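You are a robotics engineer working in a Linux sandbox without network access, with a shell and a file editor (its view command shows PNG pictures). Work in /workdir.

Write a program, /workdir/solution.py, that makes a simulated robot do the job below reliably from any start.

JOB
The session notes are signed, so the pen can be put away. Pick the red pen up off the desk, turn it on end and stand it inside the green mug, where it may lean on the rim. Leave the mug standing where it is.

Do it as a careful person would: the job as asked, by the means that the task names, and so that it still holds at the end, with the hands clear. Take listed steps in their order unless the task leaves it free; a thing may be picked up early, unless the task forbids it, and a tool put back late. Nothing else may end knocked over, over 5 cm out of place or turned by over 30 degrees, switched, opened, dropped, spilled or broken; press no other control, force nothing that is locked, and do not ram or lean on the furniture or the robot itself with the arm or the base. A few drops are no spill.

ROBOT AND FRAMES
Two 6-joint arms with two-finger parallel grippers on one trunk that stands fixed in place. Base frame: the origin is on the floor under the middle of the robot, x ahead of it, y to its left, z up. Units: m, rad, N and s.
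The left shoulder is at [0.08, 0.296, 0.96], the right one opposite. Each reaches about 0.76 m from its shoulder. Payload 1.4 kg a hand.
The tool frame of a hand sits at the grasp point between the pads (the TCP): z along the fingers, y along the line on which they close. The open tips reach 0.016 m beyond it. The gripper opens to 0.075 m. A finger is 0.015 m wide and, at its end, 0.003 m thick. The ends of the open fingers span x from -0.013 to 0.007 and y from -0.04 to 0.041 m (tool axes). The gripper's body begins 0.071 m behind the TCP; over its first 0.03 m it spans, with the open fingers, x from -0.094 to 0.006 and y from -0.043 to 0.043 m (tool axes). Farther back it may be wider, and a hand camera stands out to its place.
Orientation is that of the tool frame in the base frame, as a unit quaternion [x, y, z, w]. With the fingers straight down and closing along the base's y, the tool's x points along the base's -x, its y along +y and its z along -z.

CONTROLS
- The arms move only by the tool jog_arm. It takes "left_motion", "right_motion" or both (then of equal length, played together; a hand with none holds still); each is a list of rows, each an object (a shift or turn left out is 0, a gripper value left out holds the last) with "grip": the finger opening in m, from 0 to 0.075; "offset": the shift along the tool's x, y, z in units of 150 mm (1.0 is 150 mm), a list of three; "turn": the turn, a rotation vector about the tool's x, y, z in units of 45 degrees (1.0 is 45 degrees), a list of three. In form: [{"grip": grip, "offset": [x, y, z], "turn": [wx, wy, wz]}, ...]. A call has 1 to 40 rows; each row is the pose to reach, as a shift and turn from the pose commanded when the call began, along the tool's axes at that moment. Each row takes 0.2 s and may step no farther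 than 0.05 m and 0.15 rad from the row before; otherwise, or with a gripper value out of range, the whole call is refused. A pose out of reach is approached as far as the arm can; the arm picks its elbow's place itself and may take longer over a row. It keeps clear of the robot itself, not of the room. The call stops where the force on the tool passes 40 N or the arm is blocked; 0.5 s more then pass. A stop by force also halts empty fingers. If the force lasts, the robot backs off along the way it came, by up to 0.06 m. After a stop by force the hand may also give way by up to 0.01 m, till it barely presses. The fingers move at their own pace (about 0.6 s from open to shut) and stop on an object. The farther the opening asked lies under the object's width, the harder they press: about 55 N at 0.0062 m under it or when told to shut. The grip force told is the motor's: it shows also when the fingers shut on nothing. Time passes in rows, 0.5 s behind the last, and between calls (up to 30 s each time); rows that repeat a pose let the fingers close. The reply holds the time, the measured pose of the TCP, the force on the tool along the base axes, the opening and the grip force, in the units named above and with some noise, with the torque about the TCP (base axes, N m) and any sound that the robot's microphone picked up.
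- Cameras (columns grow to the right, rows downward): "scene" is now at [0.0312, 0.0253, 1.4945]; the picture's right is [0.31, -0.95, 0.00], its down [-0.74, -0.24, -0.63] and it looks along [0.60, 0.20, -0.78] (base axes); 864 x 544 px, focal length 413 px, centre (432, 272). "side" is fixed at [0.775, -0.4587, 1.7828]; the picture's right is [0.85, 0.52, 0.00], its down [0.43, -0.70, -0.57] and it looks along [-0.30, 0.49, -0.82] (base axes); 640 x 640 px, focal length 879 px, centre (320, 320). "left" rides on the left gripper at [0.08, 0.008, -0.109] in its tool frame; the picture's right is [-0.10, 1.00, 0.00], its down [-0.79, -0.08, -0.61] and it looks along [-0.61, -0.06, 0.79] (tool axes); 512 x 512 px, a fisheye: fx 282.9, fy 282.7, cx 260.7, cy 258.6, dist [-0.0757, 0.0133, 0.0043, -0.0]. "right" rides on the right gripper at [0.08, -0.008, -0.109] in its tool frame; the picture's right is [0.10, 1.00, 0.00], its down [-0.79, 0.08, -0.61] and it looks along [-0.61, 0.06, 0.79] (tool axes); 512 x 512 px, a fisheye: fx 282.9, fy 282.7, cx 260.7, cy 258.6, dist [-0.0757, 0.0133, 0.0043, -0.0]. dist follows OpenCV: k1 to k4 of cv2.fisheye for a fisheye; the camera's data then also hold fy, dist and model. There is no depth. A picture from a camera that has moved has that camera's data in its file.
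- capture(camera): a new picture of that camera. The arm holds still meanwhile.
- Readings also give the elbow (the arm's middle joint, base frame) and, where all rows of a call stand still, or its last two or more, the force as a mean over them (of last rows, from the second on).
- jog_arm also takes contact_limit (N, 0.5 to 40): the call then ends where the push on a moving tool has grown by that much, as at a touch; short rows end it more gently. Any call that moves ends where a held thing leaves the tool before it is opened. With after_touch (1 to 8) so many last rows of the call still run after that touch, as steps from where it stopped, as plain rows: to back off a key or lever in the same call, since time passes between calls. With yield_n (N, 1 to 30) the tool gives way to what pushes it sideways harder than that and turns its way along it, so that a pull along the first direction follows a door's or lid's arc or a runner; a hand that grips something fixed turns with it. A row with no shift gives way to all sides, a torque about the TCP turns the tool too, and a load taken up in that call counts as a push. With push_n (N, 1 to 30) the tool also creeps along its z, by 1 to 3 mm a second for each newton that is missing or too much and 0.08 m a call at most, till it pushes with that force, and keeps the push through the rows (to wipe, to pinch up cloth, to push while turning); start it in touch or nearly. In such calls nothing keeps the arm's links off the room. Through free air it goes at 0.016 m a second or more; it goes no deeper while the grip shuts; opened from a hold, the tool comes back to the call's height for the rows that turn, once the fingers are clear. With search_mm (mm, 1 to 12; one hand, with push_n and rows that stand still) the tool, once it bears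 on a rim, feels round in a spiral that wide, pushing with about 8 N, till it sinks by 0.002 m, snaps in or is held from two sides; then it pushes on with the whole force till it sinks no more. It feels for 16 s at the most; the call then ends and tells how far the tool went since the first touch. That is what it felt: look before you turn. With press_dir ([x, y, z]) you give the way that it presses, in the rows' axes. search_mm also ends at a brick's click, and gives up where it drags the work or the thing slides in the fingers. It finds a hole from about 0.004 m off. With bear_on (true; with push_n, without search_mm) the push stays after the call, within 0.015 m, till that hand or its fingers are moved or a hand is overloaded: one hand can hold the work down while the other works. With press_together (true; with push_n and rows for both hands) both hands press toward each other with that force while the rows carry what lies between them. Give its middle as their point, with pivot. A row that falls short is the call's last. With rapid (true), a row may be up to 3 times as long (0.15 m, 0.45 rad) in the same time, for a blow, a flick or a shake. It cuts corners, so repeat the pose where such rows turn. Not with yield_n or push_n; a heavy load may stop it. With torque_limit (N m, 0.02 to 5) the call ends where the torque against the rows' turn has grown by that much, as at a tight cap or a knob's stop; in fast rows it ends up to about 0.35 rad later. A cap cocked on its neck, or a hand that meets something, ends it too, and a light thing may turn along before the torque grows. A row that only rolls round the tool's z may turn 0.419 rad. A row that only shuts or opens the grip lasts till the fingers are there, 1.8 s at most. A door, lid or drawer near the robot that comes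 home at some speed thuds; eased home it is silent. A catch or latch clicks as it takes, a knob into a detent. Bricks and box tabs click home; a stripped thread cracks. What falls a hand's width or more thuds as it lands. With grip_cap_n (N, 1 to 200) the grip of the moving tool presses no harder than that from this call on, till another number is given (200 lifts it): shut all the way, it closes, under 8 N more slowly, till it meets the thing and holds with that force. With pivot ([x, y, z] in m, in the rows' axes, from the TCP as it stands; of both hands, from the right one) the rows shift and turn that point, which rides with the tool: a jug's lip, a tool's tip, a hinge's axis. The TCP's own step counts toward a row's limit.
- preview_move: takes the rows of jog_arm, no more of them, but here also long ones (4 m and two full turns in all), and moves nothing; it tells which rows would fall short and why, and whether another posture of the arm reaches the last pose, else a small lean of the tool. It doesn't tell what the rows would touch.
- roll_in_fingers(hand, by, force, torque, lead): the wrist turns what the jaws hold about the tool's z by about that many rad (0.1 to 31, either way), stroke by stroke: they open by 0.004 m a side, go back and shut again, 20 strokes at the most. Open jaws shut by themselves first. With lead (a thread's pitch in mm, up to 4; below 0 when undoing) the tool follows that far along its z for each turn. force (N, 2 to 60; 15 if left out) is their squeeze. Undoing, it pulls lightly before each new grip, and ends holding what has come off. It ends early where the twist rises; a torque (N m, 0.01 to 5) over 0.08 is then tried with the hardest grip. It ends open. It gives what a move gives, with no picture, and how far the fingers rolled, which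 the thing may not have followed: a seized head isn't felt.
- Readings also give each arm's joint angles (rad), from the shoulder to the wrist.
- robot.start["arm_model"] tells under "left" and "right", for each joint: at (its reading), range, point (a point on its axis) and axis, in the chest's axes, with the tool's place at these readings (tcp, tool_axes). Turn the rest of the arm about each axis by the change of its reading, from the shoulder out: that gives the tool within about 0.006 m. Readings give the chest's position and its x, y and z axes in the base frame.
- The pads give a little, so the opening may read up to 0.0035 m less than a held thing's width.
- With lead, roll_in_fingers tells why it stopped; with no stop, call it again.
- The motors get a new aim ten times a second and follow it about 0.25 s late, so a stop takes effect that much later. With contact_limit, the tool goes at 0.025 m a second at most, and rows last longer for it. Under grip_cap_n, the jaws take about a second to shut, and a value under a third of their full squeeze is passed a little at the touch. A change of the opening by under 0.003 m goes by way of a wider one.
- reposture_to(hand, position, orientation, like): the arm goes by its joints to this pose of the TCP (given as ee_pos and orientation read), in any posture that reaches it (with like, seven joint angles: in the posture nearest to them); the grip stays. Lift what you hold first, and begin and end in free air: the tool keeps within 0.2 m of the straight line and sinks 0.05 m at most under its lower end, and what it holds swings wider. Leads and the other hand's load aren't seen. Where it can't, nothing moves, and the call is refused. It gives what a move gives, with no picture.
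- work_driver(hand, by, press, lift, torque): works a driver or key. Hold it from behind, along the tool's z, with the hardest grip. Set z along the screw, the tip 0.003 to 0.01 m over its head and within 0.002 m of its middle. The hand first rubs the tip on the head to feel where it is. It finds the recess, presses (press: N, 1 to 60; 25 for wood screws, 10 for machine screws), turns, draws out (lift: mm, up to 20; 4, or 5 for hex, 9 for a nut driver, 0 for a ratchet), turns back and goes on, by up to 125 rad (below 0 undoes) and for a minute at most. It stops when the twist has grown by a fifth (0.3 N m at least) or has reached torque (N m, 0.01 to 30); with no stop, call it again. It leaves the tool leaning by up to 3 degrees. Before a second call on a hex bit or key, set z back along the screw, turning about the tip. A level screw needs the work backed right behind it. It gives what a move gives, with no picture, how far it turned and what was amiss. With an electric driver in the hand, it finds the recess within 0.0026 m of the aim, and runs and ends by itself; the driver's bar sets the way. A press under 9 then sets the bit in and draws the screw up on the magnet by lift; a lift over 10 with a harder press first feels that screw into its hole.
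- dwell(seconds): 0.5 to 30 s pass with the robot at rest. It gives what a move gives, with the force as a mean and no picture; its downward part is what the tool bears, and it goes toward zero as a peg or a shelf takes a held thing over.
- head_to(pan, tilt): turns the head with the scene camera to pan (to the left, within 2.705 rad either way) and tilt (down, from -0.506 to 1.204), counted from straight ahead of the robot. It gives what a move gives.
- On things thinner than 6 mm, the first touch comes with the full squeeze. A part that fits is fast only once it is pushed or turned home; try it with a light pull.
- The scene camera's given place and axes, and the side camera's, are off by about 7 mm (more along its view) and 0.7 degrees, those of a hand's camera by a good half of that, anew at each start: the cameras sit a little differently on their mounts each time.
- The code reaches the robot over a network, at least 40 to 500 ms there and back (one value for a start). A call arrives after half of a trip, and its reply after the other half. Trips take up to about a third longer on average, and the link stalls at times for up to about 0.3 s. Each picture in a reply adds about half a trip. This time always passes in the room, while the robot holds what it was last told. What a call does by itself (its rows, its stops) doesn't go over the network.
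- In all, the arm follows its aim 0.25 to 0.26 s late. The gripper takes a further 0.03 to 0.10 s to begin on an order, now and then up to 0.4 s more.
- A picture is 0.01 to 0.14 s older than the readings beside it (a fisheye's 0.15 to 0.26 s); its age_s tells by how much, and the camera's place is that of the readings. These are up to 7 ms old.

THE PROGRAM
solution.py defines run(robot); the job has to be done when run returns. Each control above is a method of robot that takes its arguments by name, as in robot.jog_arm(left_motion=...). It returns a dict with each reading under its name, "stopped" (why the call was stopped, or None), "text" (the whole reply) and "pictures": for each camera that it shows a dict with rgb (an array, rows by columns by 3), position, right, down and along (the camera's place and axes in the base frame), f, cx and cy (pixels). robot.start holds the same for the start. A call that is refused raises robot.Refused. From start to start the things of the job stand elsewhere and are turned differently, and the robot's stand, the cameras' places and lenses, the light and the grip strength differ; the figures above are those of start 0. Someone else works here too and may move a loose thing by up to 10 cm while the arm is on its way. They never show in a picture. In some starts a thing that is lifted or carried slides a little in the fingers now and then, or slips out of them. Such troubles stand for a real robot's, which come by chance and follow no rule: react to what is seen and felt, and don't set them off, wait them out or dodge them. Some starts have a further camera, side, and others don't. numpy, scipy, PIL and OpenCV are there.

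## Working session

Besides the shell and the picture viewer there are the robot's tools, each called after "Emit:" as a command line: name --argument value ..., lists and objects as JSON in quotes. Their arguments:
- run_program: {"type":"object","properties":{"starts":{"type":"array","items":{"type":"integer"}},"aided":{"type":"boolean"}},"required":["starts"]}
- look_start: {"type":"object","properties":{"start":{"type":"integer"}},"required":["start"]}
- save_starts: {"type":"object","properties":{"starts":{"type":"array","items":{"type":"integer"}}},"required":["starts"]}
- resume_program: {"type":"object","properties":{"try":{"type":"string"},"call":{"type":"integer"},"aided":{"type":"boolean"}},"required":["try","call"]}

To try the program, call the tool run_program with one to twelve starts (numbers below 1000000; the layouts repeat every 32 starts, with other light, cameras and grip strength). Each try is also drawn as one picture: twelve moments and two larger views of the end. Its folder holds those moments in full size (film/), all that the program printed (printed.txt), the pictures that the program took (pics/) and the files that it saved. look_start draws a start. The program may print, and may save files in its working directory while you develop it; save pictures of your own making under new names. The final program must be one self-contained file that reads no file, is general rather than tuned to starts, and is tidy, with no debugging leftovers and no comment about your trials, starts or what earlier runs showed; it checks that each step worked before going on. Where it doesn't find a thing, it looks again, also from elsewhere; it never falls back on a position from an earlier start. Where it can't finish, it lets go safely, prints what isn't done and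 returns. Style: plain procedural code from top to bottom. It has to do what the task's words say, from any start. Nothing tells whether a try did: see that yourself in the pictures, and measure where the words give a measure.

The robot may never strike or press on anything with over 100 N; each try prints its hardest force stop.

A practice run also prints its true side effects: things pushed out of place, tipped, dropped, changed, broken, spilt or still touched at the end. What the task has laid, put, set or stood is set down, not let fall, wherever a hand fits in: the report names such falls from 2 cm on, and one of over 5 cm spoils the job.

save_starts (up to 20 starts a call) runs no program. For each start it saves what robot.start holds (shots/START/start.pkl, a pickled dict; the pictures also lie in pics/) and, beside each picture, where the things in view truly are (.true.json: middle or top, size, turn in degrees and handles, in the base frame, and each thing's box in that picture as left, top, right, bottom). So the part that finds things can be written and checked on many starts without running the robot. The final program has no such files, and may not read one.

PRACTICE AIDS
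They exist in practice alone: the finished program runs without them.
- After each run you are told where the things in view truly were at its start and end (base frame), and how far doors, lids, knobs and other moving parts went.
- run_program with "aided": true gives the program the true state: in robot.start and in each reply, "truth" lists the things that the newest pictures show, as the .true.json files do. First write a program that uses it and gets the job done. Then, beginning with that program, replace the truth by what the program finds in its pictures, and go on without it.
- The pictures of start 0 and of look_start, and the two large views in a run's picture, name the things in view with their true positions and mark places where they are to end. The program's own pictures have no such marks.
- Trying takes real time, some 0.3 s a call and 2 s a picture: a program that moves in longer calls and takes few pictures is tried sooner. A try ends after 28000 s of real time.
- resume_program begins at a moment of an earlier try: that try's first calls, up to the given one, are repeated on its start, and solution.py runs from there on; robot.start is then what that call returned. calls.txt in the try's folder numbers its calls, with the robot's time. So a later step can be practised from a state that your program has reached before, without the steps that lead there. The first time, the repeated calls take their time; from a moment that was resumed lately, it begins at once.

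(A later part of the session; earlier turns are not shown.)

View /workdir/runs/018_start159/film.png

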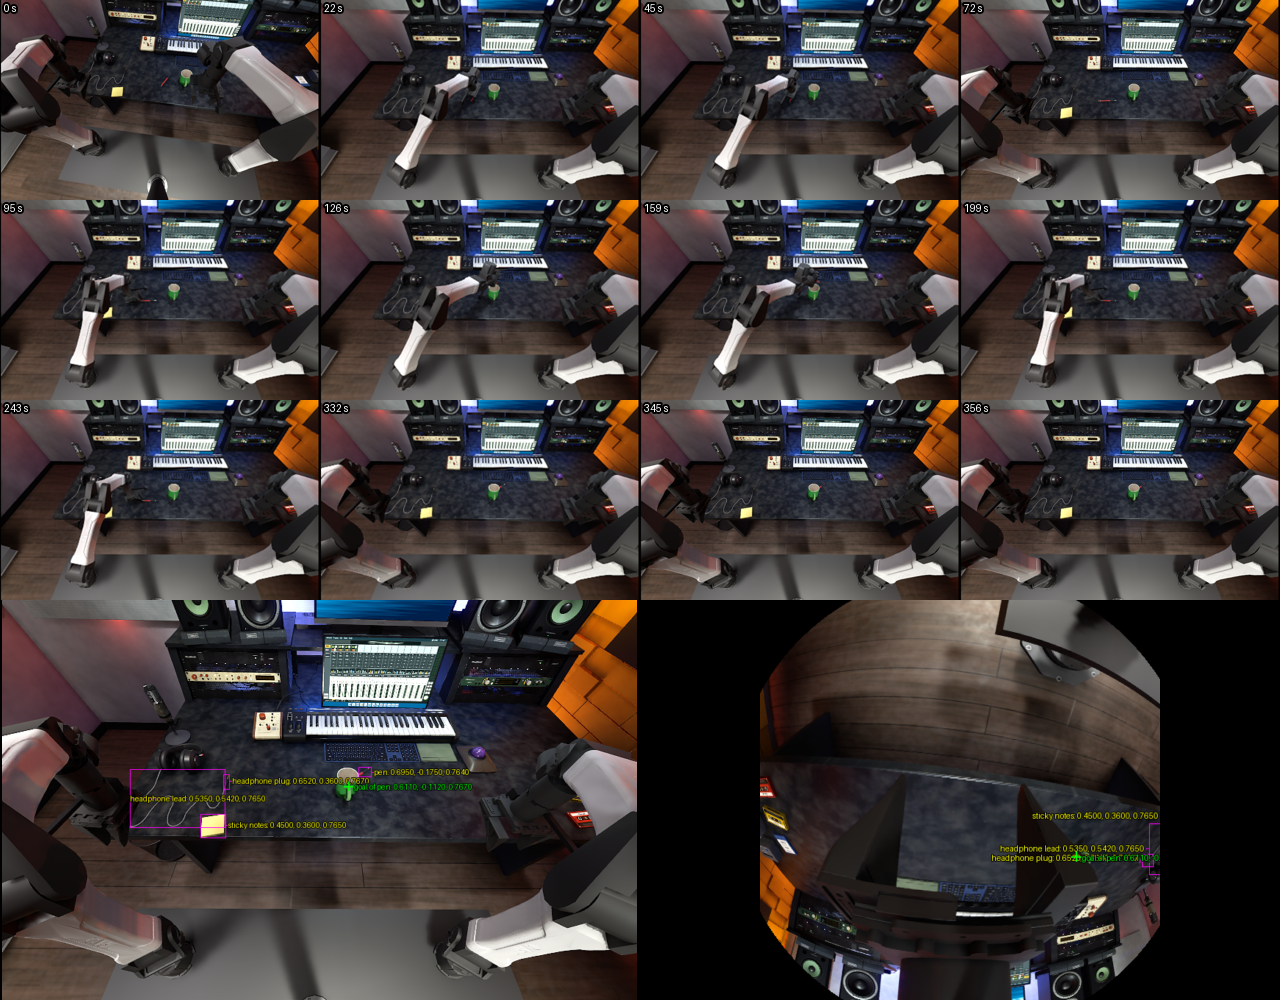

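```bash
cd /workdir && cat src/b_plan.py src/c_move.py; ls runs/018_start159/pics | head -120
```

```text
# ---------------------------------------------------------------- planning

def grasp_pose(pen, grasp):
    """The tool pose at which the finger ends pinch the lying pen as the grasp says: end is the way along the pen in
    which it runs out of the hand, hold how far behind its middle it is pinched, cant the hand's lean to the side
    and skew the hand's turn against the pen."""
    way = grasp["end"] * pen["way"]
    held_way = np.cos(grasp["skew"]) * way + np.sin(grasp["skew"]) * np.cross(UP, way)
    side = np.cos(grasp["cant"]) * UP + np.sin(grasp["cant"]) * np.cross(UP, held_way)
    axes = hand_frame(held_way, side, grasp["slant"])
    return pen["place"] - grasp["hold"] * way - axes @ PINCH, axes


def grasp_leeway(pen, mug, grasp):
    """How easy a grasp is: the joints' leeway at the pen and above it, less if the hand comes near the mug."""
    place, axes = grasp_pose(pen, grasp)
    places = place[..., None, :] + np.outer([0.0, 0.03, 0.06], UP)
    axes = np.broadcast_to(axes[..., None, :, :], places.shape + (3,))
    gap = gap_to_mug(to_base(places, axes, HAND), mug).min(-1)
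    return np.minimum(leeway(grasp["hand"], places, axes).min(-1), (gap - 0.004) * 8)


def low_over_clutter(pen, grasp):
    """Whether the gripper's body comes down close to the desk beside the clear area, where flat things may lie."""
    body = to_base(*grasp_pose(pen, grasp), HAND[HAND[:, 2] < -0.04])
    y_low, y_high = CLEAR_AREA[1]
    return ((body[..., 2] < DESK + 0.032) & ((body[..., 1] < y_low) | (body[..., 1] > y_high))).any(-1)


def hover_pose(pen, grasp):
    """The pose over a grasp from which the hand's camera sees the whole pen, as high as the arm reaches."""
    place, axes = grasp_pose(pen, grasp)
    rising = UP + 0.5 * (axes[2, 0] < 0) * axes[:, 2] * [1, 1, 0] / axes[2, 2]
    height = next((h for h in LOOK_HEIGHTS if leeway(grasp["hand"], place + h * rising, axes) > 0.02), LOOK_HEIGHTS[-1])
    return place + height * rising, axes


def insertion_place(mug, axes, slant, length, depth):
    """The tool's place with the pen's low end so far under the mug's rim. That end passes through the middle of the
    mouth; a pen that leans ends as far from the wall at the rim as it does on the floor."""
    way = axes @ (along_pen(slant, 1.0) - PINCH)
    aside = (way / -way[..., 2:] + UP) * np.clip(0.8 * depth, 0, MUG_DEPTH / 2)
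    return mug["place"] + (MUG_HEIGHT - depth) * UP + aside - axes @ along_pen(slant, length)


def viewing_place(mug, axes, slant, length):
    """The tool's place short of the mug, from which its camera sees the whole rim."""
    return insertion_place(mug, axes, slant, length, -HOVER) - STAND_BACK * unit(axes[..., 2] * [1, 1, 0])


def best_insertion(hand, mug, slant, length):
    """The hand's orientation for standing the pen in the mug, as upright as the arm allows, its leeway and merit."""
    leans = [(0.0, 0.0)] + list(itertools.product(np.radians([8, 14, 20]), np.radians(np.arange(0, 360, 30))))
    lean, toward = np.repeat(np.array(leans), 72, axis=0).T
    way = np.sin(lean)[:, None] * heading(toward) - np.cos(lean)[:, None] * UP
    side = heading(np.tile(np.radians(np.arange(0, 360, 5)), len(leans)))
    axes = hand_frame(way, unit(side - (side * way).sum(-1, keepdims=True) * way), slant)
    over, down = (insertion_place(mug, axes, slant, length, depth) for depth in (-HOVER, MUG_DEPTH))
    body = to_base(down, axes, HAND[HAND[:, 2] < -0.04])
    gap = np.minimum(gap_to_mug(body, mug), body[..., 2].min(-1) - DESK)
    free = np.minimum.reduce([leeway(hand, viewing_place(mug, axes, slant, length), axes), leeway(hand, over, axes),
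                              leeway(hand, down, axes), (gap - 0.012) * 12])
    merit = np.minimum(free, 0.2) - 0.9 * lean ** 2 + 0.02 * free
    best = merit.argmax()
    return axes[best], free[best], merit[best]


def end_grasps():
    """All grasps by an end of the pen that leave enough of it free to reach the mug's floor."""
    return [dict(hand=hand, end=end, slant=np.radians(slant), cant=np.radians(cant), skew=np.radians(skew), hold=HOLD)
            for hand, end, slant, cant, skew in itertools.product(
                HANDS, (1, -1), (-58, -64, -70), (0, -6, 6), (0, -12, 12))]


def direct_options(pen, mug):
    """The end grasps, each with its leeway and its merit from the desk to the mug, for one pen or many."""
    insertions = {}
    for grasp in end_grasps():
        key = grasp["hand"], grasp["slant"]
        if key not in insertions:
            farther = mug["place"] + MUG_DOUBT * unit((mug["place"] - ARM_BASE[grasp["hand"]]) * [1, 1, 0])
            insertions[key] = best_insertion(grasp["hand"], dict(mug, place=farther), grasp["slant"], PEN_HALF + HOLD)
        _, free_at_mug, merit_at_mug = insertions[key]
        free = grasp_leeway(pen, mug, grasp)
        merit = np.minimum(free, 0.25) - 4 * grasp["cant"] ** 2 - 2 * grasp["skew"] ** 2 + 0.02 * np.minimum(free, 1.0)
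        merit -= 0.1 * low_over_clutter(pen, grasp)
        yield grasp, np.minimum(free, free_at_mug), np.minimum(merit, merit_at_mug) + 0.3 * (merit + merit_at_mug)


def better_places(pen, mug, least):
    """Ways to lay the pen close by, clear of the mug and the desk's edges, from which it can go into the mug with
    more than the least leeway. Returns the best of them and what each is worth."""
    shifts = [far * heading(a) for far in (0.035, 0.07, 0.11, 0.16, 0.22) for a in np.radians(np.arange(0, 360, 45))]
    turns = np.radians(np.arange(-90, 91, 15))
    shift = np.repeat(np.array([np.zeros(3)] + shifts), len(turns), axis=0)
    turn = np.tile(turns, 1 + len(shifts))
    laid = dict(place=pen["place"] + shift, way=heading(np.arctan2(pen["way"][1], pen["way"][0]) + turn))
    points = pen_points(laid)
    (x_low, x_high), (y_low, y_high) = CLEAR_AREA
    x_low = min(x_low, pen_points(pen)[:, 0].min())
    on_clear_desk = ((points[..., :2] >= [x_low, y_low]) & (points[..., :2] <= [x_high, y_high])).all((1, 2))
    free, merit = np.swapaxes([option[1:] for option in direct_options(laid, mug) if option[0]["skew"] == 0], 0, 1)
    worth = (merit - 10 * np.maximum(0.16 - free, 0)).max(0) - 0.6 * np.linalg.norm(shift, axis=1) - 0.03 * abs(turn)
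    fit = np.flatnonzero(on_clear_desk & (gap_to_mug(points, mug) > 0.035) & (free.max(0) > least))
    kept = fit[np.argsort(-worth[fit])[:120]]
    return {key: value[kept] for key, value in laid.items()}, worth[kept]


def plan_turning(pen, mug, hands, least):
    """A grasp by which the pen can be laid in one of the better places, with its move and new_way, or None."""
    laid, worth = better_places(pen, mug, least)
    if not len(worth):
        return None
    best, plan = -np.inf, None
    for hand, end, slant, cant, hold in itertools.product(hands, (1, -1), (51, 57, 65, 77, 90, 103, 113, 122),
                                                          (0, -6, 6, -12, 12, -18, 18), (0.0, -0.04, 0.04)):
        straight = dict(hand=hand, end=end, slant=np.radians(slant), cant=np.radians(cant), skew=0.0, hold=hold)
        grasps = [dict(straight, skew=skew) for skew in np.radians([0, -15, 15, -30, 30])]
        here = [(1.5 * min(free, 0.25) - grasp["skew"] ** 2, grasp)
                for grasp in grasps if (free := grasp_leeway(pen, mug, grasp)) > 0.02]
        if not here:
            continue
        merit_here, grasp = max(here, key=lambda option: option[0])
        free = grasp_leeway(laid, mug, straight)
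        merit = worth + merit_here + np.minimum(free, 0.2) - 3 * grasp["cant"] ** 2 - abs(hold)
        merit -= 0.3 * max(0.0, np.radians(75) - grasp["slant"])
        merit[free < 0.05] = -np.inf
        k = merit.argmax()
        if merit[k] > best:
            best, plan = merit[k], dict(grasp, move=laid["place"][k] - pen["place"], new_way=laid["way"][k])
    return plan


def plan_grasp(pen, mug, hands):
    """The best grasp with one of the hands, to stand the pen in the mug or else to turn it first, or None."""
    options = [option for option in direct_options(pen, mug) if option[0]["hand"] in hands]
    easiest = max(free for _, free, _ in options)
    if easiest < 0.12:
        turning = plan_turning(pen, mug, hands, easiest + 0.05)
        if turning or easiest < 0:
            return turning
    return max((option for option in options if option[1] >= min(easiest, 0.12)), key=lambda option: option[2])[0]


def plan_path(hand, start, goal, mug, load):
    """Tool poses from start to goal that stay in reach and keep the hand and its load off the desk and the mug."""
    t = np.linspace(0, 1, 41)[:, None]
    first, last = joints_for(hand, *start)[0], joints_for(hand, *goal)[0]
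    by_joints, axes = poses_for(hand, first + t * (last - first))
    by_joints += (1 - t) * (start[0] - by_joints[0]) + t * (goal[0] - by_joints[-1])
    straight = start[0] + t * (goal[0] - start[0])
    arch = np.sin(np.pi / 2 * np.minimum(1, 3 * np.minimum(t, 1 - t))) * UP
    outline = np.vstack([HAND, load])
    best, path = -np.inf, None
    for rise, share in itertools.product(np.arange(0, 0.16, 0.025), (0.0, 0.5, 1.0)):
        places = straight + share * (by_joints - straight) + rise * arch
        points = to_base(places, axes, outline)
        gap = np.minimum(gap_to_mug(points, mug), points[..., 2].min(-1) - DESK)
        wanted = np.minimum(0.04, np.minimum(gap[0] + 0.1 * t, gap[-1] + 0.1 * (1 - t)))[:, 0]
        free = leeway(hand, places, axes)
        merit = (20 * (gap - wanted).min() + 2 * min(0.0, free.min() - min(0.08, free[0], free[-1]))
                 - 0.2 * rise - 0.01 * share)
        if merit > best:
            best, path = merit, list(zip(places, axes))
    return path


# ---------------------------------------------------------------- moving

def tool_pose(job, hand):
    now = job["now"]
    return np.array(now[hand + "_ee_pos"]), Rotation.from_quat(now[hand + "_orientation"]).as_matrix()


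def rows_through(start, poses, pace):
    """Poses along the way from start through the given ones, no farther apart than pace and a row's turn."""
    poses = [start] + list(poses)
    steps = [max(np.linalg.norm(b[0] - a[0]) / pace, np.linalg.norm(turn_between(a[1], b[1])) / 0.11) + 1e-6
             for a, b in zip(poses, poses[1:])]
    marks = np.concatenate([[0], np.cumsum(steps)])
    count = int(np.ceil(marks[-1]))
    at = np.arange(1, count + 1) / count * marks[-1] * (1 - 1e-9)
    places = np.stack([np.interp(at, marks, column) for column in np.array([p for p, _ in poses]).T], -1)
    return list(zip(places, Slerp(marks, Rotation.from_matrix([axes for _, axes in poses]))(at).as_matrix()))


def jog(job, hand, poses, pace=0.03):
    """Command the tool through the poses. Returns whether it went on to the last without a stop."""
    rows = rows_through(job["aim"][hand], poses, pace)
    for first in range(0, len(rows), 39):
        part = rows[first:first + 39]
        place, axes = job["aim"][hand]
        motion = [dict(offset=(axes.T @ (p - place) / 0.15).tolist(),
                       turn=(turn_between(axes, a) / (np.pi / 4)).tolist()) for p, a in part + part[-1:]]
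        try:
            job["now"] = job["robot"].jog_arm(**{hand + "_motion": motion})
        except job["robot"].Refused:
            return False
        read = tool_pose(job, hand)
        if job["now"]["stopped"] or np.linalg.norm(read[0] - part[-1][0]) > 0.045:
            job["aim"][hand] = read
            return False
        job["aim"][hand] = part[-1]
    return True


def shift(job, hand, by, pace=0.015):
    place, axes = job["aim"][hand]
    return jog(job, hand, [(place + by, axes)], pace)


def approach(job, hand, goal, within=0.003):
    """Take the tool straight to a goal close by, moving the command on by what the soft joints leave missing.
    Returns whether it got there."""
    for _ in range(5):
        place, axes = tool_pose(job, hand)
        if np.linalg.norm(goal[0] - place) < within and np.linalg.norm(turn_between(axes, goal[1])) < 0.035:
            break
        aim = job["aim"][hand]
        if not jog(job, hand, [(aim[0] + goal[0] - place, aim[1] @ axes.T @ goal[1])], pace=0.015):
            return False
    return np.linalg.norm(goal[0] - tool_pose(job, hand)[0]) < 0.012


def travel(job, hand, goal, load=np.zeros((0, 3))):
    """Take the tool, and the load given by its outline, through free air to the goal. Returns whether it got there."""
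    path = plan_path(hand, job["aim"][hand], goal, job["mug"], load)
    return jog(job, hand, path[1:]) and approach(job, hand, goal, within=0.006)


def rise(job, hand, height):
    """Raise the tool straight up by the height."""
    place, axes = tool_pose(job, hand)
    return approach(job, hand, (place + height * UP, axes), within=0.008)


def touch_down(job, hand, goal, keep):
    """Lower the tool in short steps, over the goal, till it stops following and bears on something; then take back
    all but keep of what was commanded beyond the touch. Returns whether it touched at about the goal or above."""
    free_lag, steer = max(0.009, tool_pose(job, hand)[0][2] - job["aim"][hand][0][2]), 0.6
    while (before := tool_pose(job, hand)[0])[2] > goal[2] - 0.018:
        if not shift(job, hand, steer * np.clip(goal - before, -0.004, 0.004) * [1, 1, 0] - 0.005 * UP):
            return False
        height, push = tool_pose(job, hand)[0][2], job["now"][hand + "_contact_force"][2]
        lag, followed = height - job["aim"][hand][0][2], before[2] - height > 0.003
        steer = 0.6 * followed
        if followed or push < 1.0:
            free_lag = lag
        elif lag > free_lag + 0.007 and push > 3.0:
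            return shift(job, hand, (lag - free_lag - keep) * UP)
    return False


def set_grip(job, hand, opening):
    job["now"] = job["robot"].jog_arm(**{hand + "_motion": [dict(grip=opening)]}, grip_cap_n=SQUEEZE)


def holds_pen(job, hand):
    return 0.004 < job["now"][hand + "_grip_width"] < 0.016


def park(job, hand):
    """Raise the hand above the mug and take it to its side, out of the head camera's view of the desk."""
    place = tool_pose(job, hand)[0]
    if np.linalg.norm(place - PARK[hand]) < 0.05:
        return
    if place[2] < DESK + MUG_HEIGHT + 0.01:
        rise(job, hand, DESK + MUG_HEIGHT + 0.02 - place[2])
    jog(job, hand, plan_path(hand, job["aim"][hand], (PARK[hand], FINGERS_DOWN), job["mug"], np.zeros((0, 3)))[1:])


000_left.json
000_left.png
000_right.json
000_right.png
000_scene.json
000_scene.png
000_side.json
000_side.png
003_scene.json
003_scene.png
007_left.json
007_left.png
011_left.json
011_left.png
016_left.json
016_left.png
031_left.json
031_left.png
063_scene.json
063_scene.png
067_left.json
067_left.png
070_left.json
070_left.png
074_left.json
074_left.png
076_left.json
076_left.png
087_left.json
087_left.png
096_left.json
096_left.png
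099_left.json
099_left.png
102_left.json
102_left.png
106_left.json
106_left.png
111_left.json
111_left.png
117_left.json
117_left.png
121_left.json
121_left.png
124_left.json
124_left.png
126_left.json
126_left.png
136_left.json
136_left.png
139_left.json
139_left.png
146_left.json
146_left.png
149_left.json
149_left.png
179_scene.json
179_scene.png
183_left.json
183_left.png
186_left.json
186_left.png
193_left.json
193_left.png
208_left.json
208_left.png
217_left.json
217_left.png
220_left.json
220_left.png
224_left.json
224_left.png
235_left.json
235_left.png
238_left.json
238_left.png
244_left.json
244_left.png
249_left.json
249_left.png
268_scene.json
268_scene.png
269_side.json
269_side.png
273_left.json
273_left.png
276_right.json
276_right.png
279_scene.json
279_scene.png
280_side.json
280_side.png
281_scene.json
281_scene.png
282_side.json
282_side.png
283_scene.json
283_scene.png
284_side.json
284_side.png
285_scene.json
285_scene.png
286_side.json
286_side.png
287_scene.json
287_scene.png
288_side.json
288_side.png
289_scene.json
289_scene.png
290_side.json
290_side.png
291_scene.json
291_scene.png
292_side.json
292_side.png
```

```bash
cd /workdir/runs/018_start159/pics && python ../../../mont.py 5 300 096_left.png 099_left.png 102_left.png 106_left.png 111_left.png 117_left.png 121_left.png 124_left.png 126_left.png 136_left.png 139_left.png 146_left.png 149_left.png 217_left.png 220_left.png 224_left.png 235_left.png 238_left.png 244_left.png 249_left.png; cat ../../../mont.py; cat /workdir/src/d_see.py
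```

```text
import sys,glob,pickle,cv2,numpy as np
# usage: mont.py cols size files...
cols=int(sys.argv[1]);size=int(sys.argv[2]);ims=[]
for f in sys.argv[3:]:
    if f.endswith('.pkl'):
        d=pickle.load(open(f,'rb'));im=np.ascontiguousarray(d['pic']['rgb'][...,::-1])
    else: im=cv2.imread(f)
    if im.shape[1]==864: im=im[80:400,272:592]
    im=cv2.resize(im,(size,size),interpolation=cv2.INTER_AREA if im.shape[0]>size else cv2.INTER_CUBIC)
    cv2.putText(im,f.replace('runs/','').replace('start','s').replace('.pkl',''),(3,14),0,0.42,(0,255,255),1);ims.append(im)
while len(ims)%cols: ims.append(ims[0]*0)
cv2.imwrite('pics/a.png',np.vstack([np.hstack(ims[i:i+cols]) for i in range(0,len(ims),cols)]))
# ---------------------------------------------------------------- seeing

def camera_axes(picture):
    return np.array([picture["right"], picture["down"], picture["along"]])


def pixels_of(picture, points):
    """Where points of the base frame show in a picture."""
    seen = (points - picture["position"]) @ camera_axes(picture).T
    if "dist" in picture:
        off_axis = np.hypot(seen[..., 0], seen[..., 1]) + 1e-9
        angle = np.minimum(np.arctan2(off_axis, seen[..., 2]), 1.5)
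        scale = angle * np.polyval([*picture["dist"][::-1], 1], angle ** 2) / off_axis
    else:
        scale = 1 / np.maximum(seen[..., 2], 1e-3)
    focal = [picture["f"], picture.get("fy", picture["f"])]
    return seen[..., :2] * scale[..., None] * focal + [picture["cx"], picture["cy"]]


def rays_of(picture, pixels):
    """The directions, in the base frame, in which pixels look."""
    flat = (pixels - [picture["cx"], picture["cy"]]) / [picture["f"], picture.get("fy", picture["f"])]
    radius = np.linalg.norm(flat, axis=-1, keepdims=True) + 1e-9
    angle = np.arctan(radius)
    if "dist" in picture:
        for _ in range(10):
            angle = radius / np.polyval([*picture["dist"][::-1], 1], angle ** 2)
    return np.concatenate([flat / radius * np.sin(angle), np.cos(angle)], -1) @ camera_axes(picture)


def in_picture(picture, pixels):
    """Whether pixels lie in the picture, and within a fisheye's circle."""
    height, width = picture["rgb"].shape[:2]
    inside = ((pixels >= 1) & (pixels <= [width - 2, height - 2])).all(-1)
    if "dist" in picture:
        inside &= np.linalg.norm(pixels - [picture["cx"], picture["cy"]], axis=-1) < 1.02 * picture["f"]
    return inside


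def sample(picture, layer, points):
    """A layer of the picture, read off where a grid of points shows."""
    pixels = pixels_of(picture, points).astype(np.float32)
    return cv2.remap(layer, pixels[..., 0], pixels[..., 1], cv2.INTER_LINEAR)


def with_colours(picture):
    """The picture with layers that tell from 0 to 1 how red, how green and how pale each pixel is."""
    r, g, b = cv2.split(cv2.GaussianBlur(picture["rgb"].astype(np.float32), (0, 0), 0.7))
    low, high = np.minimum(np.minimum(r, g), b), np.maximum(np.maximum(r, g), b)
    redness = (r - np.maximum(g, b) - 1.2 * np.maximum(g - b - 0.12 * r, 0)) / (np.minimum(r, 160) + 40)
    greenness = (g - np.maximum(r, b)) / (g + 12)
    paleness = np.minimum((high - 45) / 50, (low / (high + 1) - 0.4) / 0.15)
    return dict(picture, redness=redness, bright=(r + g + b) / 3, red=np.clip((redness - 0.25) / 0.15, 0, 1),
                green=np.clip((greenness - 0.1) / 0.2, 0, 1), pale=np.clip(paleness, 0, 1))


def desk_grid(step, height):
    (x_low, x_high), (y_low, y_high) = WORK_AREA
    x, y = np.meshgrid(np.arange(x_low, x_high, step), np.arange(y_low, y_high, step), indexing="ij")
    return np.stack([x, y, np.full_like(x, height)], -1)


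def toward_point(picture, middle, way, length):
    """Evidence that the pen's point lies along way from the barrel's middle; below 0 if it lies the other way.
    The barrel's band is nearer to the point, and the dark grip goes on from that end."""
    share = np.linspace(-1, 1, 201)
    grid = (middle + share[:, None, None] * length * way
            + np.linspace(-0.012, 0.012, 25)[:, None] * np.cross(UP, way))
    redness = sample(picture, picture["redness"], grid)[:, 9:16].mean(1)
    bright = np.log(sample(picture, picture["bright"], grid) + 10)
    band = (BAND - BARREL_MIDDLE) / BARREL_LENGTH
    evidence = []
    for sign in (1, -1):
        off_band = abs(sign * share - band)
        dip = np.median(redness[(off_band > 0.06) & (off_band < 0.13)]) - redness[off_band < 0.04].min()
        grip = bright[(sign * share > 0.6) & (sign * share < 0.85)].mean(0)
        darker = min(grip[:3].mean(), grip[-3:].mean()) - np.sort(grip[7:18])[:5].mean()
        evidence.append(dip / 0.1 + np.clip(darker / 0.3, 0, 1))
    return evidence[0] - evidence[1]


def red_strokes(picture):
    """The narrow red patches on the desk, each as its points and their redness. They are cut out at several levels,
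    and joined across short and long gaps, as the band and a glint on the clip leave them."""
    grid = desk_grid(0.001, DESK + PEN_RADIUS)
    redness = np.maximum(sample(picture, picture["redness"], grid), 0)
    narrow = cv2.morphologyEx(redness, cv2.MORPH_TOPHAT, np.ones((27, 27), np.uint8))
    for mask, gap in itertools.product((narrow > 0.13, narrow > 0.2, narrow > 0.3, redness > 0.42), (9, 35)):
        mask = cv2.morphologyEx(mask.astype(np.uint8), cv2.MORPH_OPEN, np.ones((2, 2), np.uint8))
        labels = cv2.connectedComponents(cv2.dilate(mask, np.ones((gap, gap), np.uint8)))[1][mask > 0]
        points, reds = grid[mask > 0], redness[mask > 0]
        for label, area in enumerate(np.bincount(labels)):
            if 120 < area < 3000:
                yield points[labels == label], reds[labels == label]


def find_pen(picture, shortest=0.06):
    """The pen lying on the desk, from its red barrel, or None. ends are the pixels of the barrel's ends; sure tells
    how clearly the pen's point was told from its other end."""
    best, pen = 0.0, None
    for points, redness in red_strokes(picture):
        centre, deepest = points.mean(0), np.percentile(redness, 80)
        spread, ways = np.linalg.eigh(np.cov(points[:, :2].T))
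        way = np.array([*ways[:, 1], 0.0])
        first, last = np.percentile((points - centre) @ way, [1, 99])
        sight = unit(centre - picture["position"])
        length = (last - first) / 0.98 - PEN_RADIUS * abs(sight @ way / sight[2])
        thickness = np.sqrt(12 * spread[0]) * abs(sight[2]) / np.hypot(sight[2], sight @ np.cross(UP, way))
        merit = deepest * np.exp(-((length - BARREL_LENGTH) / 0.04) ** 2 - ((thickness - 0.012) / 0.02) ** 2)
        if deepest > 0.3 and shortest < length < 0.12 and 0.005 < thickness < 0.022 and merit > best:
            middle = centre + (first + last) / 2 * way
            evidence = toward_point(picture, middle, way, length)
            way = way if evidence >= 0 else -way
            best, pen = merit, dict(place=middle - BARREL_MIDDLE * way, way=way, sure=abs(evidence),
                                    ends=pixels_of(picture, middle + np.outer([-length / 2, length / 2], way)))
    return pen


def corrected(picture, misread):
    """A hand camera's picture, placed for a hand that is read too high by misread[0] and that truly leans, about
    its tool point, by the level rotation vector misread[1:]."""
    turn = Rotation.from_rotvec([*misread[1:], 0.0]).as_matrix()
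    position = picture["tool"] + turn @ (picture["position"] - picture["tool"]) - misread[0] * UP
    return dict(picture, position=position, **{axis: turn @ picture[axis] for axis in ("right", "down", "along")})


def barrel_ends(sighting, misread):
    """Where on the desk the barrel's ends lie, going by a hand's picture and their pixels in it."""
    picture = corrected(sighting[0], misread)
    rays = rays_of(picture, sighting[1])
    return picture["position"] + rays * (DESK + PEN_RADIUS - picture["position"][2]) / rays[:, 2:]


def fit_misread(sightings, felt):
    """The error in a hand's readings under which its sightings show a barrel of the right length in one place.
    felt is the error in height, if a touch on the desk has told it."""
    height, doubt = (0.003, 0.007) if felt is None else (felt, 0.002)

    def misfit(misread):
        ends = np.array([barrel_ends(sighting, misread) for sighting in sightings])
        errors = [*np.linalg.norm(ends[:, 1] - ends[:, 0], axis=1) - BARREL_LENGTH, *(ends - ends.mean(0)).ravel()]
        return [*np.arcsinh(np.array(errors) / 0.0015), (misread[0] - height) / doubt, *misread[1:] / 0.05]

    return least_squares(misfit, [height, 0.0, 0.0], x_scale=[0.01, 0.1, 0.1]).x


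def mug_shares(origin, rays, foot, soft):
    """How far each ray meets the outer wall, and the mouth, of a mug that stands at foot."""
    start = origin - foot
    down = np.minimum(rays[:, 2], -1e-3)
    to_rim, to_foot = (MUG_HEIGHT - start[2]) / down, -start[2] / down
    nearest = np.clip(-(rays[:, :2] @ start[:2]) / ((rays[:, :2] ** 2).sum(1) + 1e-9), to_rim, to_foot)
    body = expit((MUG_RADIUS - np.linalg.norm(start[:2] + nearest[:, None] * rays[:, :2], axis=1)) / soft)
    mouth = expit((MUG_RADIUS - np.linalg.norm(start[:2] + to_rim[:, None] * rays[:, :2], axis=1)) / soft)
    return np.maximum(body - mouth, 0), mouth


def fit_mug(picture, guess, loose):
    """The mug near guess that best explains the green wall and the pale mouth. A loose fit also frees its height and
    lean, as a hand's pose is read with some error. Returns the place one mug's height under the rim, the share of
    the wall and of the mouth that shows as it should, and the area of each in the picture."""
    origin = picture["position"]
    ring = 1.7 * MUG_RADIUS * heading(np.radians(np.arange(0, 360, 15)))
    corners = pixels_of(picture, guess + np.vstack([ring - 0.025 * UP, ring + 0.125 * UP]))
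    low = np.maximum(corners.min(0), 0).astype(int)
    high = np.minimum(corners.max(0), picture["rgb"].shape[1::-1]).astype(int)
    if (high - low < 8).any():
        return guess, (0, 0), (0, 0)
    stride = max(1, int(np.sqrt(np.prod(high - low) / 7000)))
    pixels = np.stack(np.meshgrid(*[np.arange(a, b, stride) for a, b in zip(low, high)]), -1).reshape(-1, 2)
    pixels = pixels[in_picture(picture, pixels)]
    green, pale, red = (picture[layer][pixels[:, 1], pixels[:, 0]] for layer in ("green", "pale", "red"))
    rays, pale = rays_of(picture, pixels), pale * (1 - green)
    pixel_area = (stride * np.linalg.norm(guess + 0.07 * UP - origin) / picture["f"]) ** 2
    scale = np.array([0.001, 0.001, 0.001, 0.009, 0.009] if loose else [0.001, 0.001])
    cost = np.array([0, 0, 0.00005, 0.00025, 0.00025])[:len(scale)]

    def shares(x, soft):
        change = np.pad(x * scale, (0, 6 - len(x)))
        axes = Rotation.from_rotvec(change[3:]).as_matrix()
        from_rim = origin - guess - change[:3] - MUG_HEIGHT * UP
        return [share * (1 - red) for share in mug_shares(from_rim @ axes, rays @ axes, -MUG_HEIGHT * UP, soft)]

    def misfit(x, soft):
        wall, mouth = shares(x, soft)
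        score = wall @ (green - 0.5) + 0.6 * mouth @ (pale - 0.5 - green)
        return cost @ x ** 2 - score * pixel_area / MUG_RADIUS ** 2

    x = np.zeros(len(scale))
    for soft, reach in ((0.003, 8.0), (0.001, 4.0), (0.0007, 3.0)):
        simplex = x + reach * np.eye(len(x) + 1, len(x), -1)
        x = minimize(misfit, x, args=(soft,), method="Nelder-Mead",
                     options=dict(initial_simplex=simplex, xatol=0.2, fatol=1e-3, maxfev=300)).x
    wall, mouth = shares(x, 0.0007)
    shows = wall @ green / (wall.sum() + 1), mouth @ pale / (mouth.sum() + 1)
    return guess + np.pad(x * scale, (0, 1))[:3], shows, (wall.sum() * pixel_area, mouth.sum() * pixel_area)


def possible_handles(picture, foot):
    """The directions in which the mug's handle may stand: where it would show green, be hidden or be out of view."""
    angles = np.radians(np.arange(0, 360, 15))
    arc = np.radians(np.linspace(-65, 65, 9))
    points = (foot + heading(angles)[:, None] * (MUG_RADIUS + 0.032 * np.cos(arc))[:, None]
              + (0.052 + 0.029 * np.sin(arc))[:, None] * UP)
    reach = 2 * int(0.004 * picture["f"] / np.linalg.norm(foot - picture["position"])) + 3
    green = sample(picture, cv2.dilate(picture["green"], np.ones((reach, reach), np.uint8)), points)
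    covered = sum(mug_shares(picture["position"], unit(points - picture["position"]).reshape(-1, 3), foot, 0.001))
    covered = np.maximum(covered.reshape(green.shape), ~in_picture(picture, pixels_of(picture, points)))
    shows = (green * (1 - covered)).sum(1)
    fits = np.maximum(green, covered).mean(1) > 0.85
    if (shows * fits).max() > 3:
        fits &= shows > 0.6 * (shows * fits).max()
    return angles[fits] if fits.any() else angles


def find_mug(picture, loose=False):
    """The mug, wherever in the work area it shows, or None."""
    feet = desk_grid(0.008, DESK).reshape(-1, 3)
    facing = np.arctan2(*(picture["position"] - feet)[:, 1::-1].T)[:, None, None]
    axis = feet[:, None, None] + np.outer([0.02, 0.05, 0.08], UP)[:, None]
    wall = (axis + 0.9 * MUG_RADIUS * heading(facing + np.radians([-70, -35, 0, 35, 70]))).reshape(len(feet), -1, 3)
    beside = (axis + 1.35 * MUG_RADIUS * heading(facing + np.radians([-90, 90]))).reshape(len(feet), -1, 3)
    mouth = feet[:, None] + MUG_HEIGHT * UP + 0.65 * MUG_RADIUS * heading(np.radians(np.arange(0, 360, 45)))
    green_wall = sample(picture, picture["green"], wall).mean(1)
    pale_mouth = sample(picture, picture["pale"] * (1 - picture["green"]), mouth).mean(1)
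    score = green_wall * (1 + pale_mouth - sample(picture, picture["green"], beside).mean(1))
    if score.max() < 0.25:
        return None
    foot, shows, areas = fit_mug(picture, feet[score.argmax()], loose)
    if shows[0] < 0.75 or areas[0] < 0.001 or (shows[1] < 0.5 and areas[1] > 0.0005):
        return None
    return dict(place=foot, handles=possible_handles(picture, foot))


def barrel_in_hand(picture, pose, slant):
    """How far from the pinch the barrel of the held pen is seen to begin and to end, or None."""
    along = np.arange(-0.05, 0.16, 0.001)
    grid = along_pen(slant, along)[:, None] + np.outer(np.arange(-0.018, 0.0185, 0.001), [0, 1, 0])
    redness = np.maximum(sample(picture, picture["redness"], to_base(*pose, grid)), 0)
    narrow = cv2.morphologyEx(redness, cv2.MORPH_TOPHAT, np.ones((1, 19), np.uint8))
    red = cv2.blur(narrow, (5, 1))[:, 8:-8].max(1) > 0.2
    runs = cv2.morphologyEx(red[None].astype(np.uint8), cv2.MORPH_CLOSE, np.ones((1, 7), np.uint8))
    count, _, stats, _ = cv2.connectedComponentsWithStats(runs)
    if count < 2:
        return None
    first, _, length, _, _ = stats[1 + stats[1:, cv2.CC_STAT_WIDTH].argmax()]
    return (along[first], along[first + length - 1]) if length > 30 else None


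def pen_shows_in_mouth(picture, mug):
    """Whether a red thing, or a dark one with sharper edges than a shadow's, covers part of the mug's mouth."""
    x, y = np.meshgrid(*[np.arange(-0.04, 0.04, 0.001)] * 2)
    mouth = mug["place"] + np.stack([x, y, np.full_like(x, MUG_HEIGHT)], -1)
    inside = (np.hypot(x, y) < MUG_BORE - 0.001) & in_picture(picture, pixels_of(picture, mouth))
    if not inside.any():
        return False
    light, redness = sample(picture, picture["rgb"], mouth)[..., 1], sample(picture, picture["redness"], mouth)
    around = cv2.dilate(light * (np.hypot(x, y) < MUG_BORE - 0.004), np.ones((13, 13), np.uint8))
    dark = light < 0.4 * np.minimum(around, np.median(light[inside]))
    red = redness > max(0.22, np.median(redness[inside]) + 0.13)
    return ((dark | red) & inside).sum() > 45


def seen_through_mouth(picture, pen, mug):
    """Whether part of what was taken for a lying pen shows in the mug's mouth, where no pen on the desk can."""
    rays = unit(barrel_middle(pen) + np.outer([-0.025, 0.0, 0.025], pen["way"]) - picture["position"])
    return mug_shares(picture["position"], rays, mug["place"], 0.001)[1].max() > 0.5


def pen_enters_mug(picture, pose, slant, length, mug):
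    """Whether the held pen is seen to pass in front of the mug's far wall and to vanish behind the near one."""
    along = np.arange(0.01, length - 0.008, 0.001)
    grid = to_base(*pose, along_pen(slant, along)[:, None] + np.outer(np.arange(-0.009, 0.0095, 0.001), [0, 1, 0]))
    wall, mouth = (share.reshape(grid.shape[:2]).min(1) > 0.9 for share in mug_shares(
        picture["position"], unit(grid - picture["position"]).reshape(-1, 3), mug["place"], 0.001))
    if wall.sum() < 5:
        return False
    green = cv2.blur(sample(picture, picture["green"], grid), (3, 1)).min(1)
    light = cv2.blur(sample(picture, picture["rgb"], grid)[..., 1].astype(np.float32), (3, 1))
    crosses = light.min(1) < 0.7 * light.max(1)
    return green[wall].mean() > 0.5 and (mouth.sum() < 3 or crosses[mouth].mean() > 0.5)
```

View /workdir/pics/a.png

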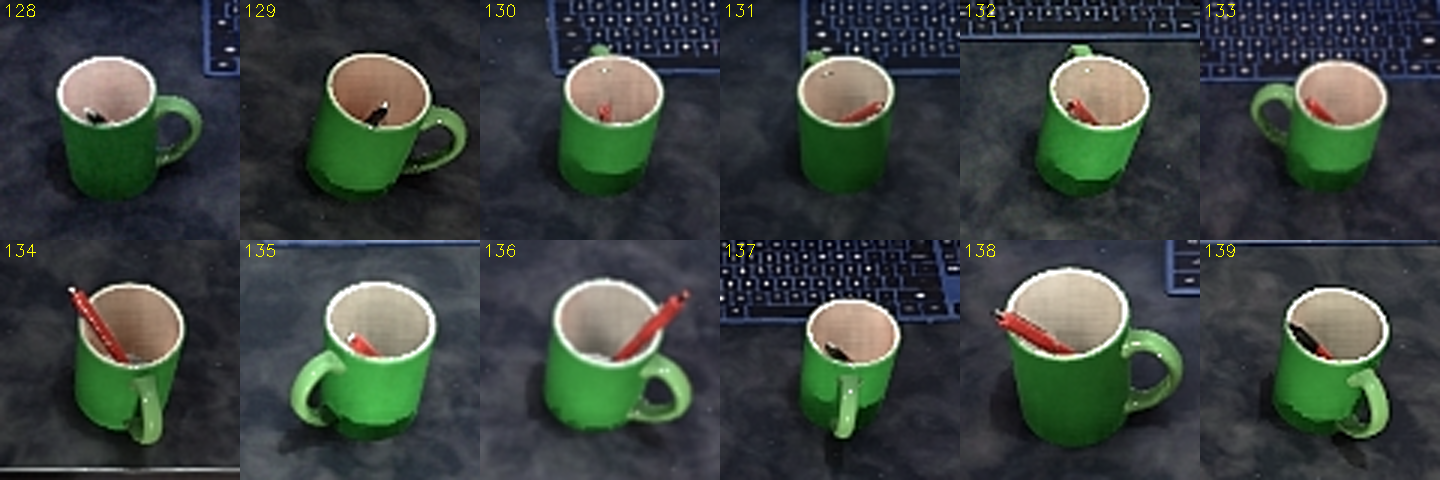

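```bash
cd /workdir && P=runs/018_start159/pics; python mont.py 5 320 $(for n in 096 099 102 106 111 117 121 124 126 136 139 146 149 217 220 224 235 238 244 249; do echo $P/${n}_left.png; done)
```

```text
(no output)
```

View /workdir/pics/a.png

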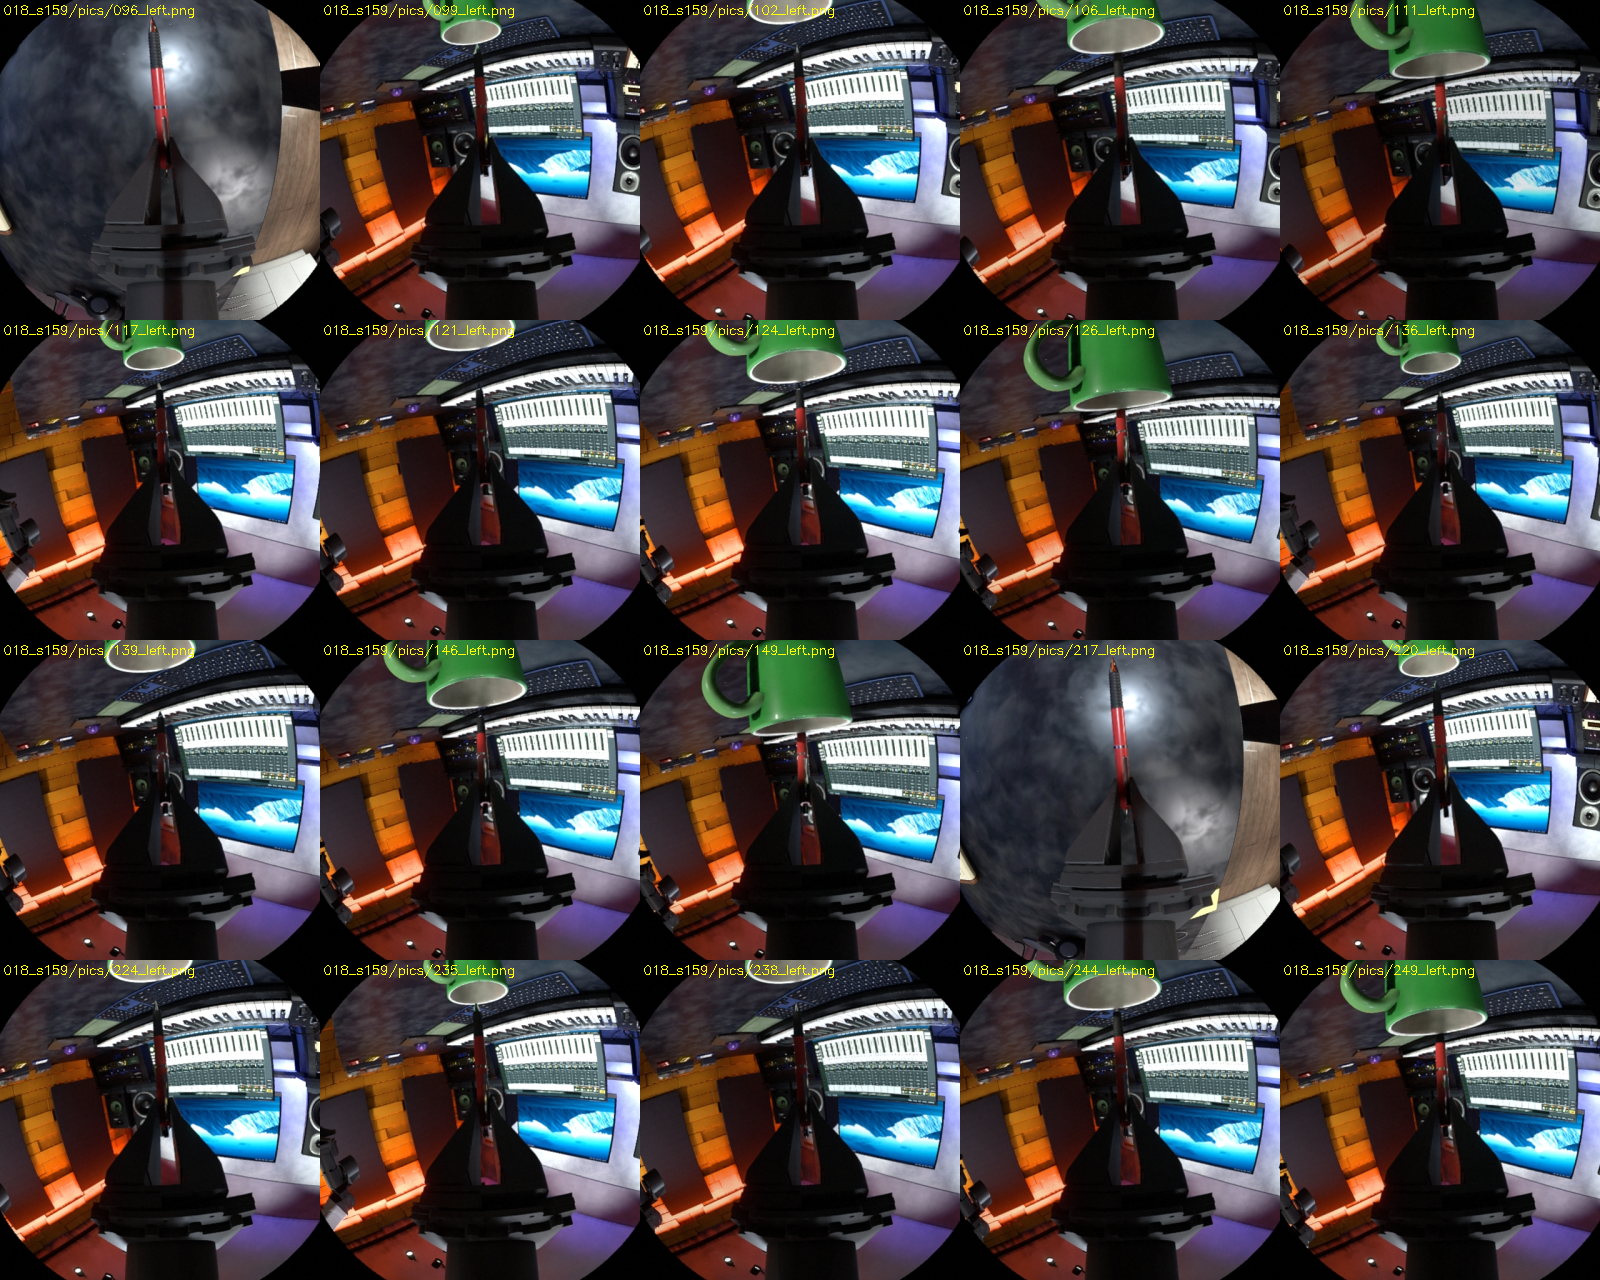

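```bash
cd /workdir && for d in runs/016* runs/017* runs/018*; do echo $d $(tail -1 $d/calls.txt | cut -d' ' -f1-3) $(ls $d/pics/*.png | sed 's/.*_\([a-z]*\).png/\1/' | tail -n +4 | sed 's/scene/S/;s/side/D/;s/left/l/;s/right/r/' | tr -d '\n'); done; cat src/z_dev.py; cat showc.py
```

```text
runs/016_start128 59 87.1 s DSlllllllllS
runs/016_start129 55 77.1 s DSrrrrrrrrrS
runs/016_start130 60 90.3 s DSlllllllllS
runs/016_start131 63 83.0 s DSllSlllllllllS
runs/016_start132 62 90.5 s DSrrSrrrrrrrrrS
runs/016_start133 92 119.4 s DSllllSlllllllllS
runs/016_start134 70 105.5 s DSllllllllllS
runs/016_start135 116 151.9 s DSllllSlllSlllllllllS
runs/016_start136 103 124.0 s DSllllSlllllllllS
runs/016_start137 51 67.2 s DSlllllllllS
runs/016_start138 55 83.9 s DSlllllllllS
runs/016_start139 61 73.9 s DSlllllllllS
runs/017_start140 52 65.7 s DSlllllllllS
runs/017_start141 93 113.3 s DSllllSrrrrrrrrrS
runs/017_start142 53 65.6 s DSlllllllllS
runs/017_start143 70 85.2 s DSllSlllllllllSD
runs/017_start144 106 155.8 s DSllSllllSlllllllllS
runs/017_start145 129 213.8 s DSrrSllllSllllSlllllllllS
runs/017_start146 134 191.6 s DSllllSllllSlllllllllS
runs/017_start147 56 68.4 s DSrrrrrrrrrS
runs/017_start148 52 87.0 s DSlllllllllS
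runs/017_start149 75 104.1 s DSllSlllllllllS
runs/018_start150 106 146.0 s DSrrrrSrrrrrrrrrSD
runs/018_start151 107 149.5 s DSllllSlllllllllS
runs/018_start152 219 271.6 s DSlllSllllSllllSllllSllllSlllllllllS
runs/018_start153 120 153.2 s DSlllSrrrrSrrrrrrrrrrrrrS
runs/018_start154 196 301.5 s DSrrrSrrrrSrrrrSrrrrSrrrrrrrrrS
runs/018_start155 71 90.2 s DSrrrSlllllllllS
runs/018_start156 63 96.8 s DSlllSlllllllllS
runs/018_start157 268 326.2 s DSllllllSlSlSlSSllllllSlSlSlSSllllllSlSlSlSSllllllSlSllllS
runs/018_start158 109 150.2 s DSllllSlllllllllS
runs/018_start159 256 356.2 s DSllllSllllllllllllllllllSlllllllllllSDlrSDSDSDSDSDSDSD


# ---- development wrapper
import pickle, sys, functools
np.set_printoptions(precision=3, suppress=True, linewidth=220)
_D = dict(n=0, stack=[], grasp=None, T={})
def _truth(r):
    T = {t['name']: t for t in r.get('truth', []) if 'centre' in t and t['name'] in ('pen', 'mug')}
    for t in r.get('truth', []):
        if t['name'] == 'mug' and 'top' in t and 'mug' not in T:
            T['mug'] = dict(centre=list(np.array(t['top']) + 0.019 * heading(np.radians(t['yaw']))), yaw=t['yaw'])
    return T
def _fmt(v):
        return '{' + ' '.join('%s=%s' % (k, round(np.degrees(x)) if k in ('slant', 'cant', 'skew') else len(x) if k == 'handles' else _fmt(x)) for k, x in v.items()) + '}'
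    if isinstance(v, (tuple, list)): return '(' + ' '.join(_fmt(x) for x in v) + ')'
    if isinstance(v, np.ndarray): return 'R' if v.ndim == 2 else str(v)
    if isinstance(v, (float, np.floating)): return '%.4g' % v
    return str(v)
def _say(*a): print('  ' * len(_D['stack']), *a)
def look(job, camera):
    r = job['robot'].capture(camera=camera); _D['n'] += 1; T = _truth(r)
    tag = _D['stack'][-1] if _D['stack'] else 'x'
    pickle.dump(dict(pic=r['pictures'][camera], truth=T, state={k: v for k, v in job['now'].items() if k not in ('truth', 'text', 'pictures')}, tag=tag, cam=camera, grasp=_D['grasp'], mug=job['mug'], pen=job.get('pen')),
                open('c%03d_%s_%s.pkl' % (_D['n'], camera, tag), 'wb'))
    s = ''
    if 'pen' in T: s += ' TRUE pen %s yaw %s tilt %s z %s' % (T['pen']['centre'], T['pen']['yaw'], T['pen'].get('tilt'), T['pen'].get('foot_top_z'))
    if 'mug' in T: s += ' mug %s' % (np.array(T['mug']['centre']) - 0.019 * heading(np.radians(T['mug']['yaw'])))[:2]
    _say('LOOK', _D['n'], camera, s)
    picture = with_colours(r['pictures'][camera])
    return dict(picture, tool=tool_pose(job, camera)[0]) if camera in HANDS else picture
def _wrap(name, stage=False):
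    f = globals()[name]
    def g(*a, **k):
        if name == 'pick_up': _D['grasp'] = a[1]
        if stage: _say('>', name); _D['stack'].append(name)
        r = f(*a, **k)
        if stage: _D['stack'].pop()
        extra = ''
        if name in ('touch_down', 'set_grip', 'travel', 'rise', 'approach'):
            job, h = a[0], a[1]; p = tool_pose(job, h)[0]; n = job['now']
            extra = '%s at %s aim %s F %s w %s' % (h, p, ((job['aim'][h][0] - p) * 1000).round(), n[h + '_contact_force'], n[h + '_grip_width'])
            if name == 'touch_down': extra += ' off %s above nominal %.1f' % (((p - a[2])[:2] * 1000).round(), (p[2] - a[2][2]) * 1000)
            if name == 'approach' and r: return r
        if name == 'fit_mug' and _D['stack'][-1] != 'enter_mug': return r
        _say('<' if stage else '-', name, _fmt(r), extra)
        return r
    globals()[name] = g
for _n in 'survey hover_over_pen pick_up lay_down face_mug enter_mug stand_in_mug'.split(): _wrap(_n, True)
for _n in 'check_layout fit_misread add_sighting follow_pen find_pen find_mug fit_mug pen_shows_in_mouth plan_grasp barrel_in_hand free_length pen_enters_mug touch_down set_grip travel rise approach'.split(): _wrap(_n)
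_jog = jog
def jog(job, hand, *a, **k):
    r = _jog(job, hand, *a, **k)
    if not r: _say('STOP', hand, job['now']['stopped'], tool_pose(job, hand)[0], job['now'][hand + '_contact_force'])
    return r
_run = run
def run(robot):
    out = sys.stdout; sys.stdout = open('log.txt', 'w', buffering=1)
    try: _run(robot)
    finally:
        sys.stdout = out
    print(open('log.txt').read().splitlines()[-1], 'rounds', open('log.txt').read().count('> hover_over_pen'))
import sys,pickle,glob,cv2
exec(open('src/a_head.py').read()+open('src/d_see.py').read())
d=sys.argv[1];ims=[]
for n in sys.argv[2:]:
    f=glob.glob(f'{d}/c{int(n):03d}_*.pkl')[0];D=pickle.load(open(f,'rb'));p=D['pic']
    im=np.clip((p['rgb']/255.)**0.6*255,0,255).astype(np.uint8).copy()
    if D['cam'] in HANDS:
        st=D['state'];h=D['cam'];P=np.array(st[h+'_ee_pos']);R=Rotation.from_quat(st[h+'_orientation']).as_matrix()
        for q in ([0,0,0.011],[-0.003,0.017,0.016],[-0.003,-0.017,0.016]):
            u=pixels_of(p,P+R@q);cv2.circle(im,tuple(int(x) for x in u),2,(0,255,255),-1)
    im=cv2.resize(im,(512,512*im.shape[0]//im.shape[1]));im=np.pad(im,((0,512-im.shape[0]),(0,0),(0,0)))
    cv2.putText(im,n,(5,20),0,0.7,(255,255,0),2);ims.append(im)
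while len(ims)%3: ims.append(ims[0]*0)
cv2.imwrite('pics/a.png',np.vstack([np.hstack(ims[i:i+3]) for i in range(0,len(ims),3)])[...,::-1])
```

```bash
cd /workdir && python mont.py 6 270 $(ls runs/018_start157/pics/*_left.png | tail -n +2 | sed -n '5,9p;14,18p;23,27p;32,40p')
```

```text
(no output)
```

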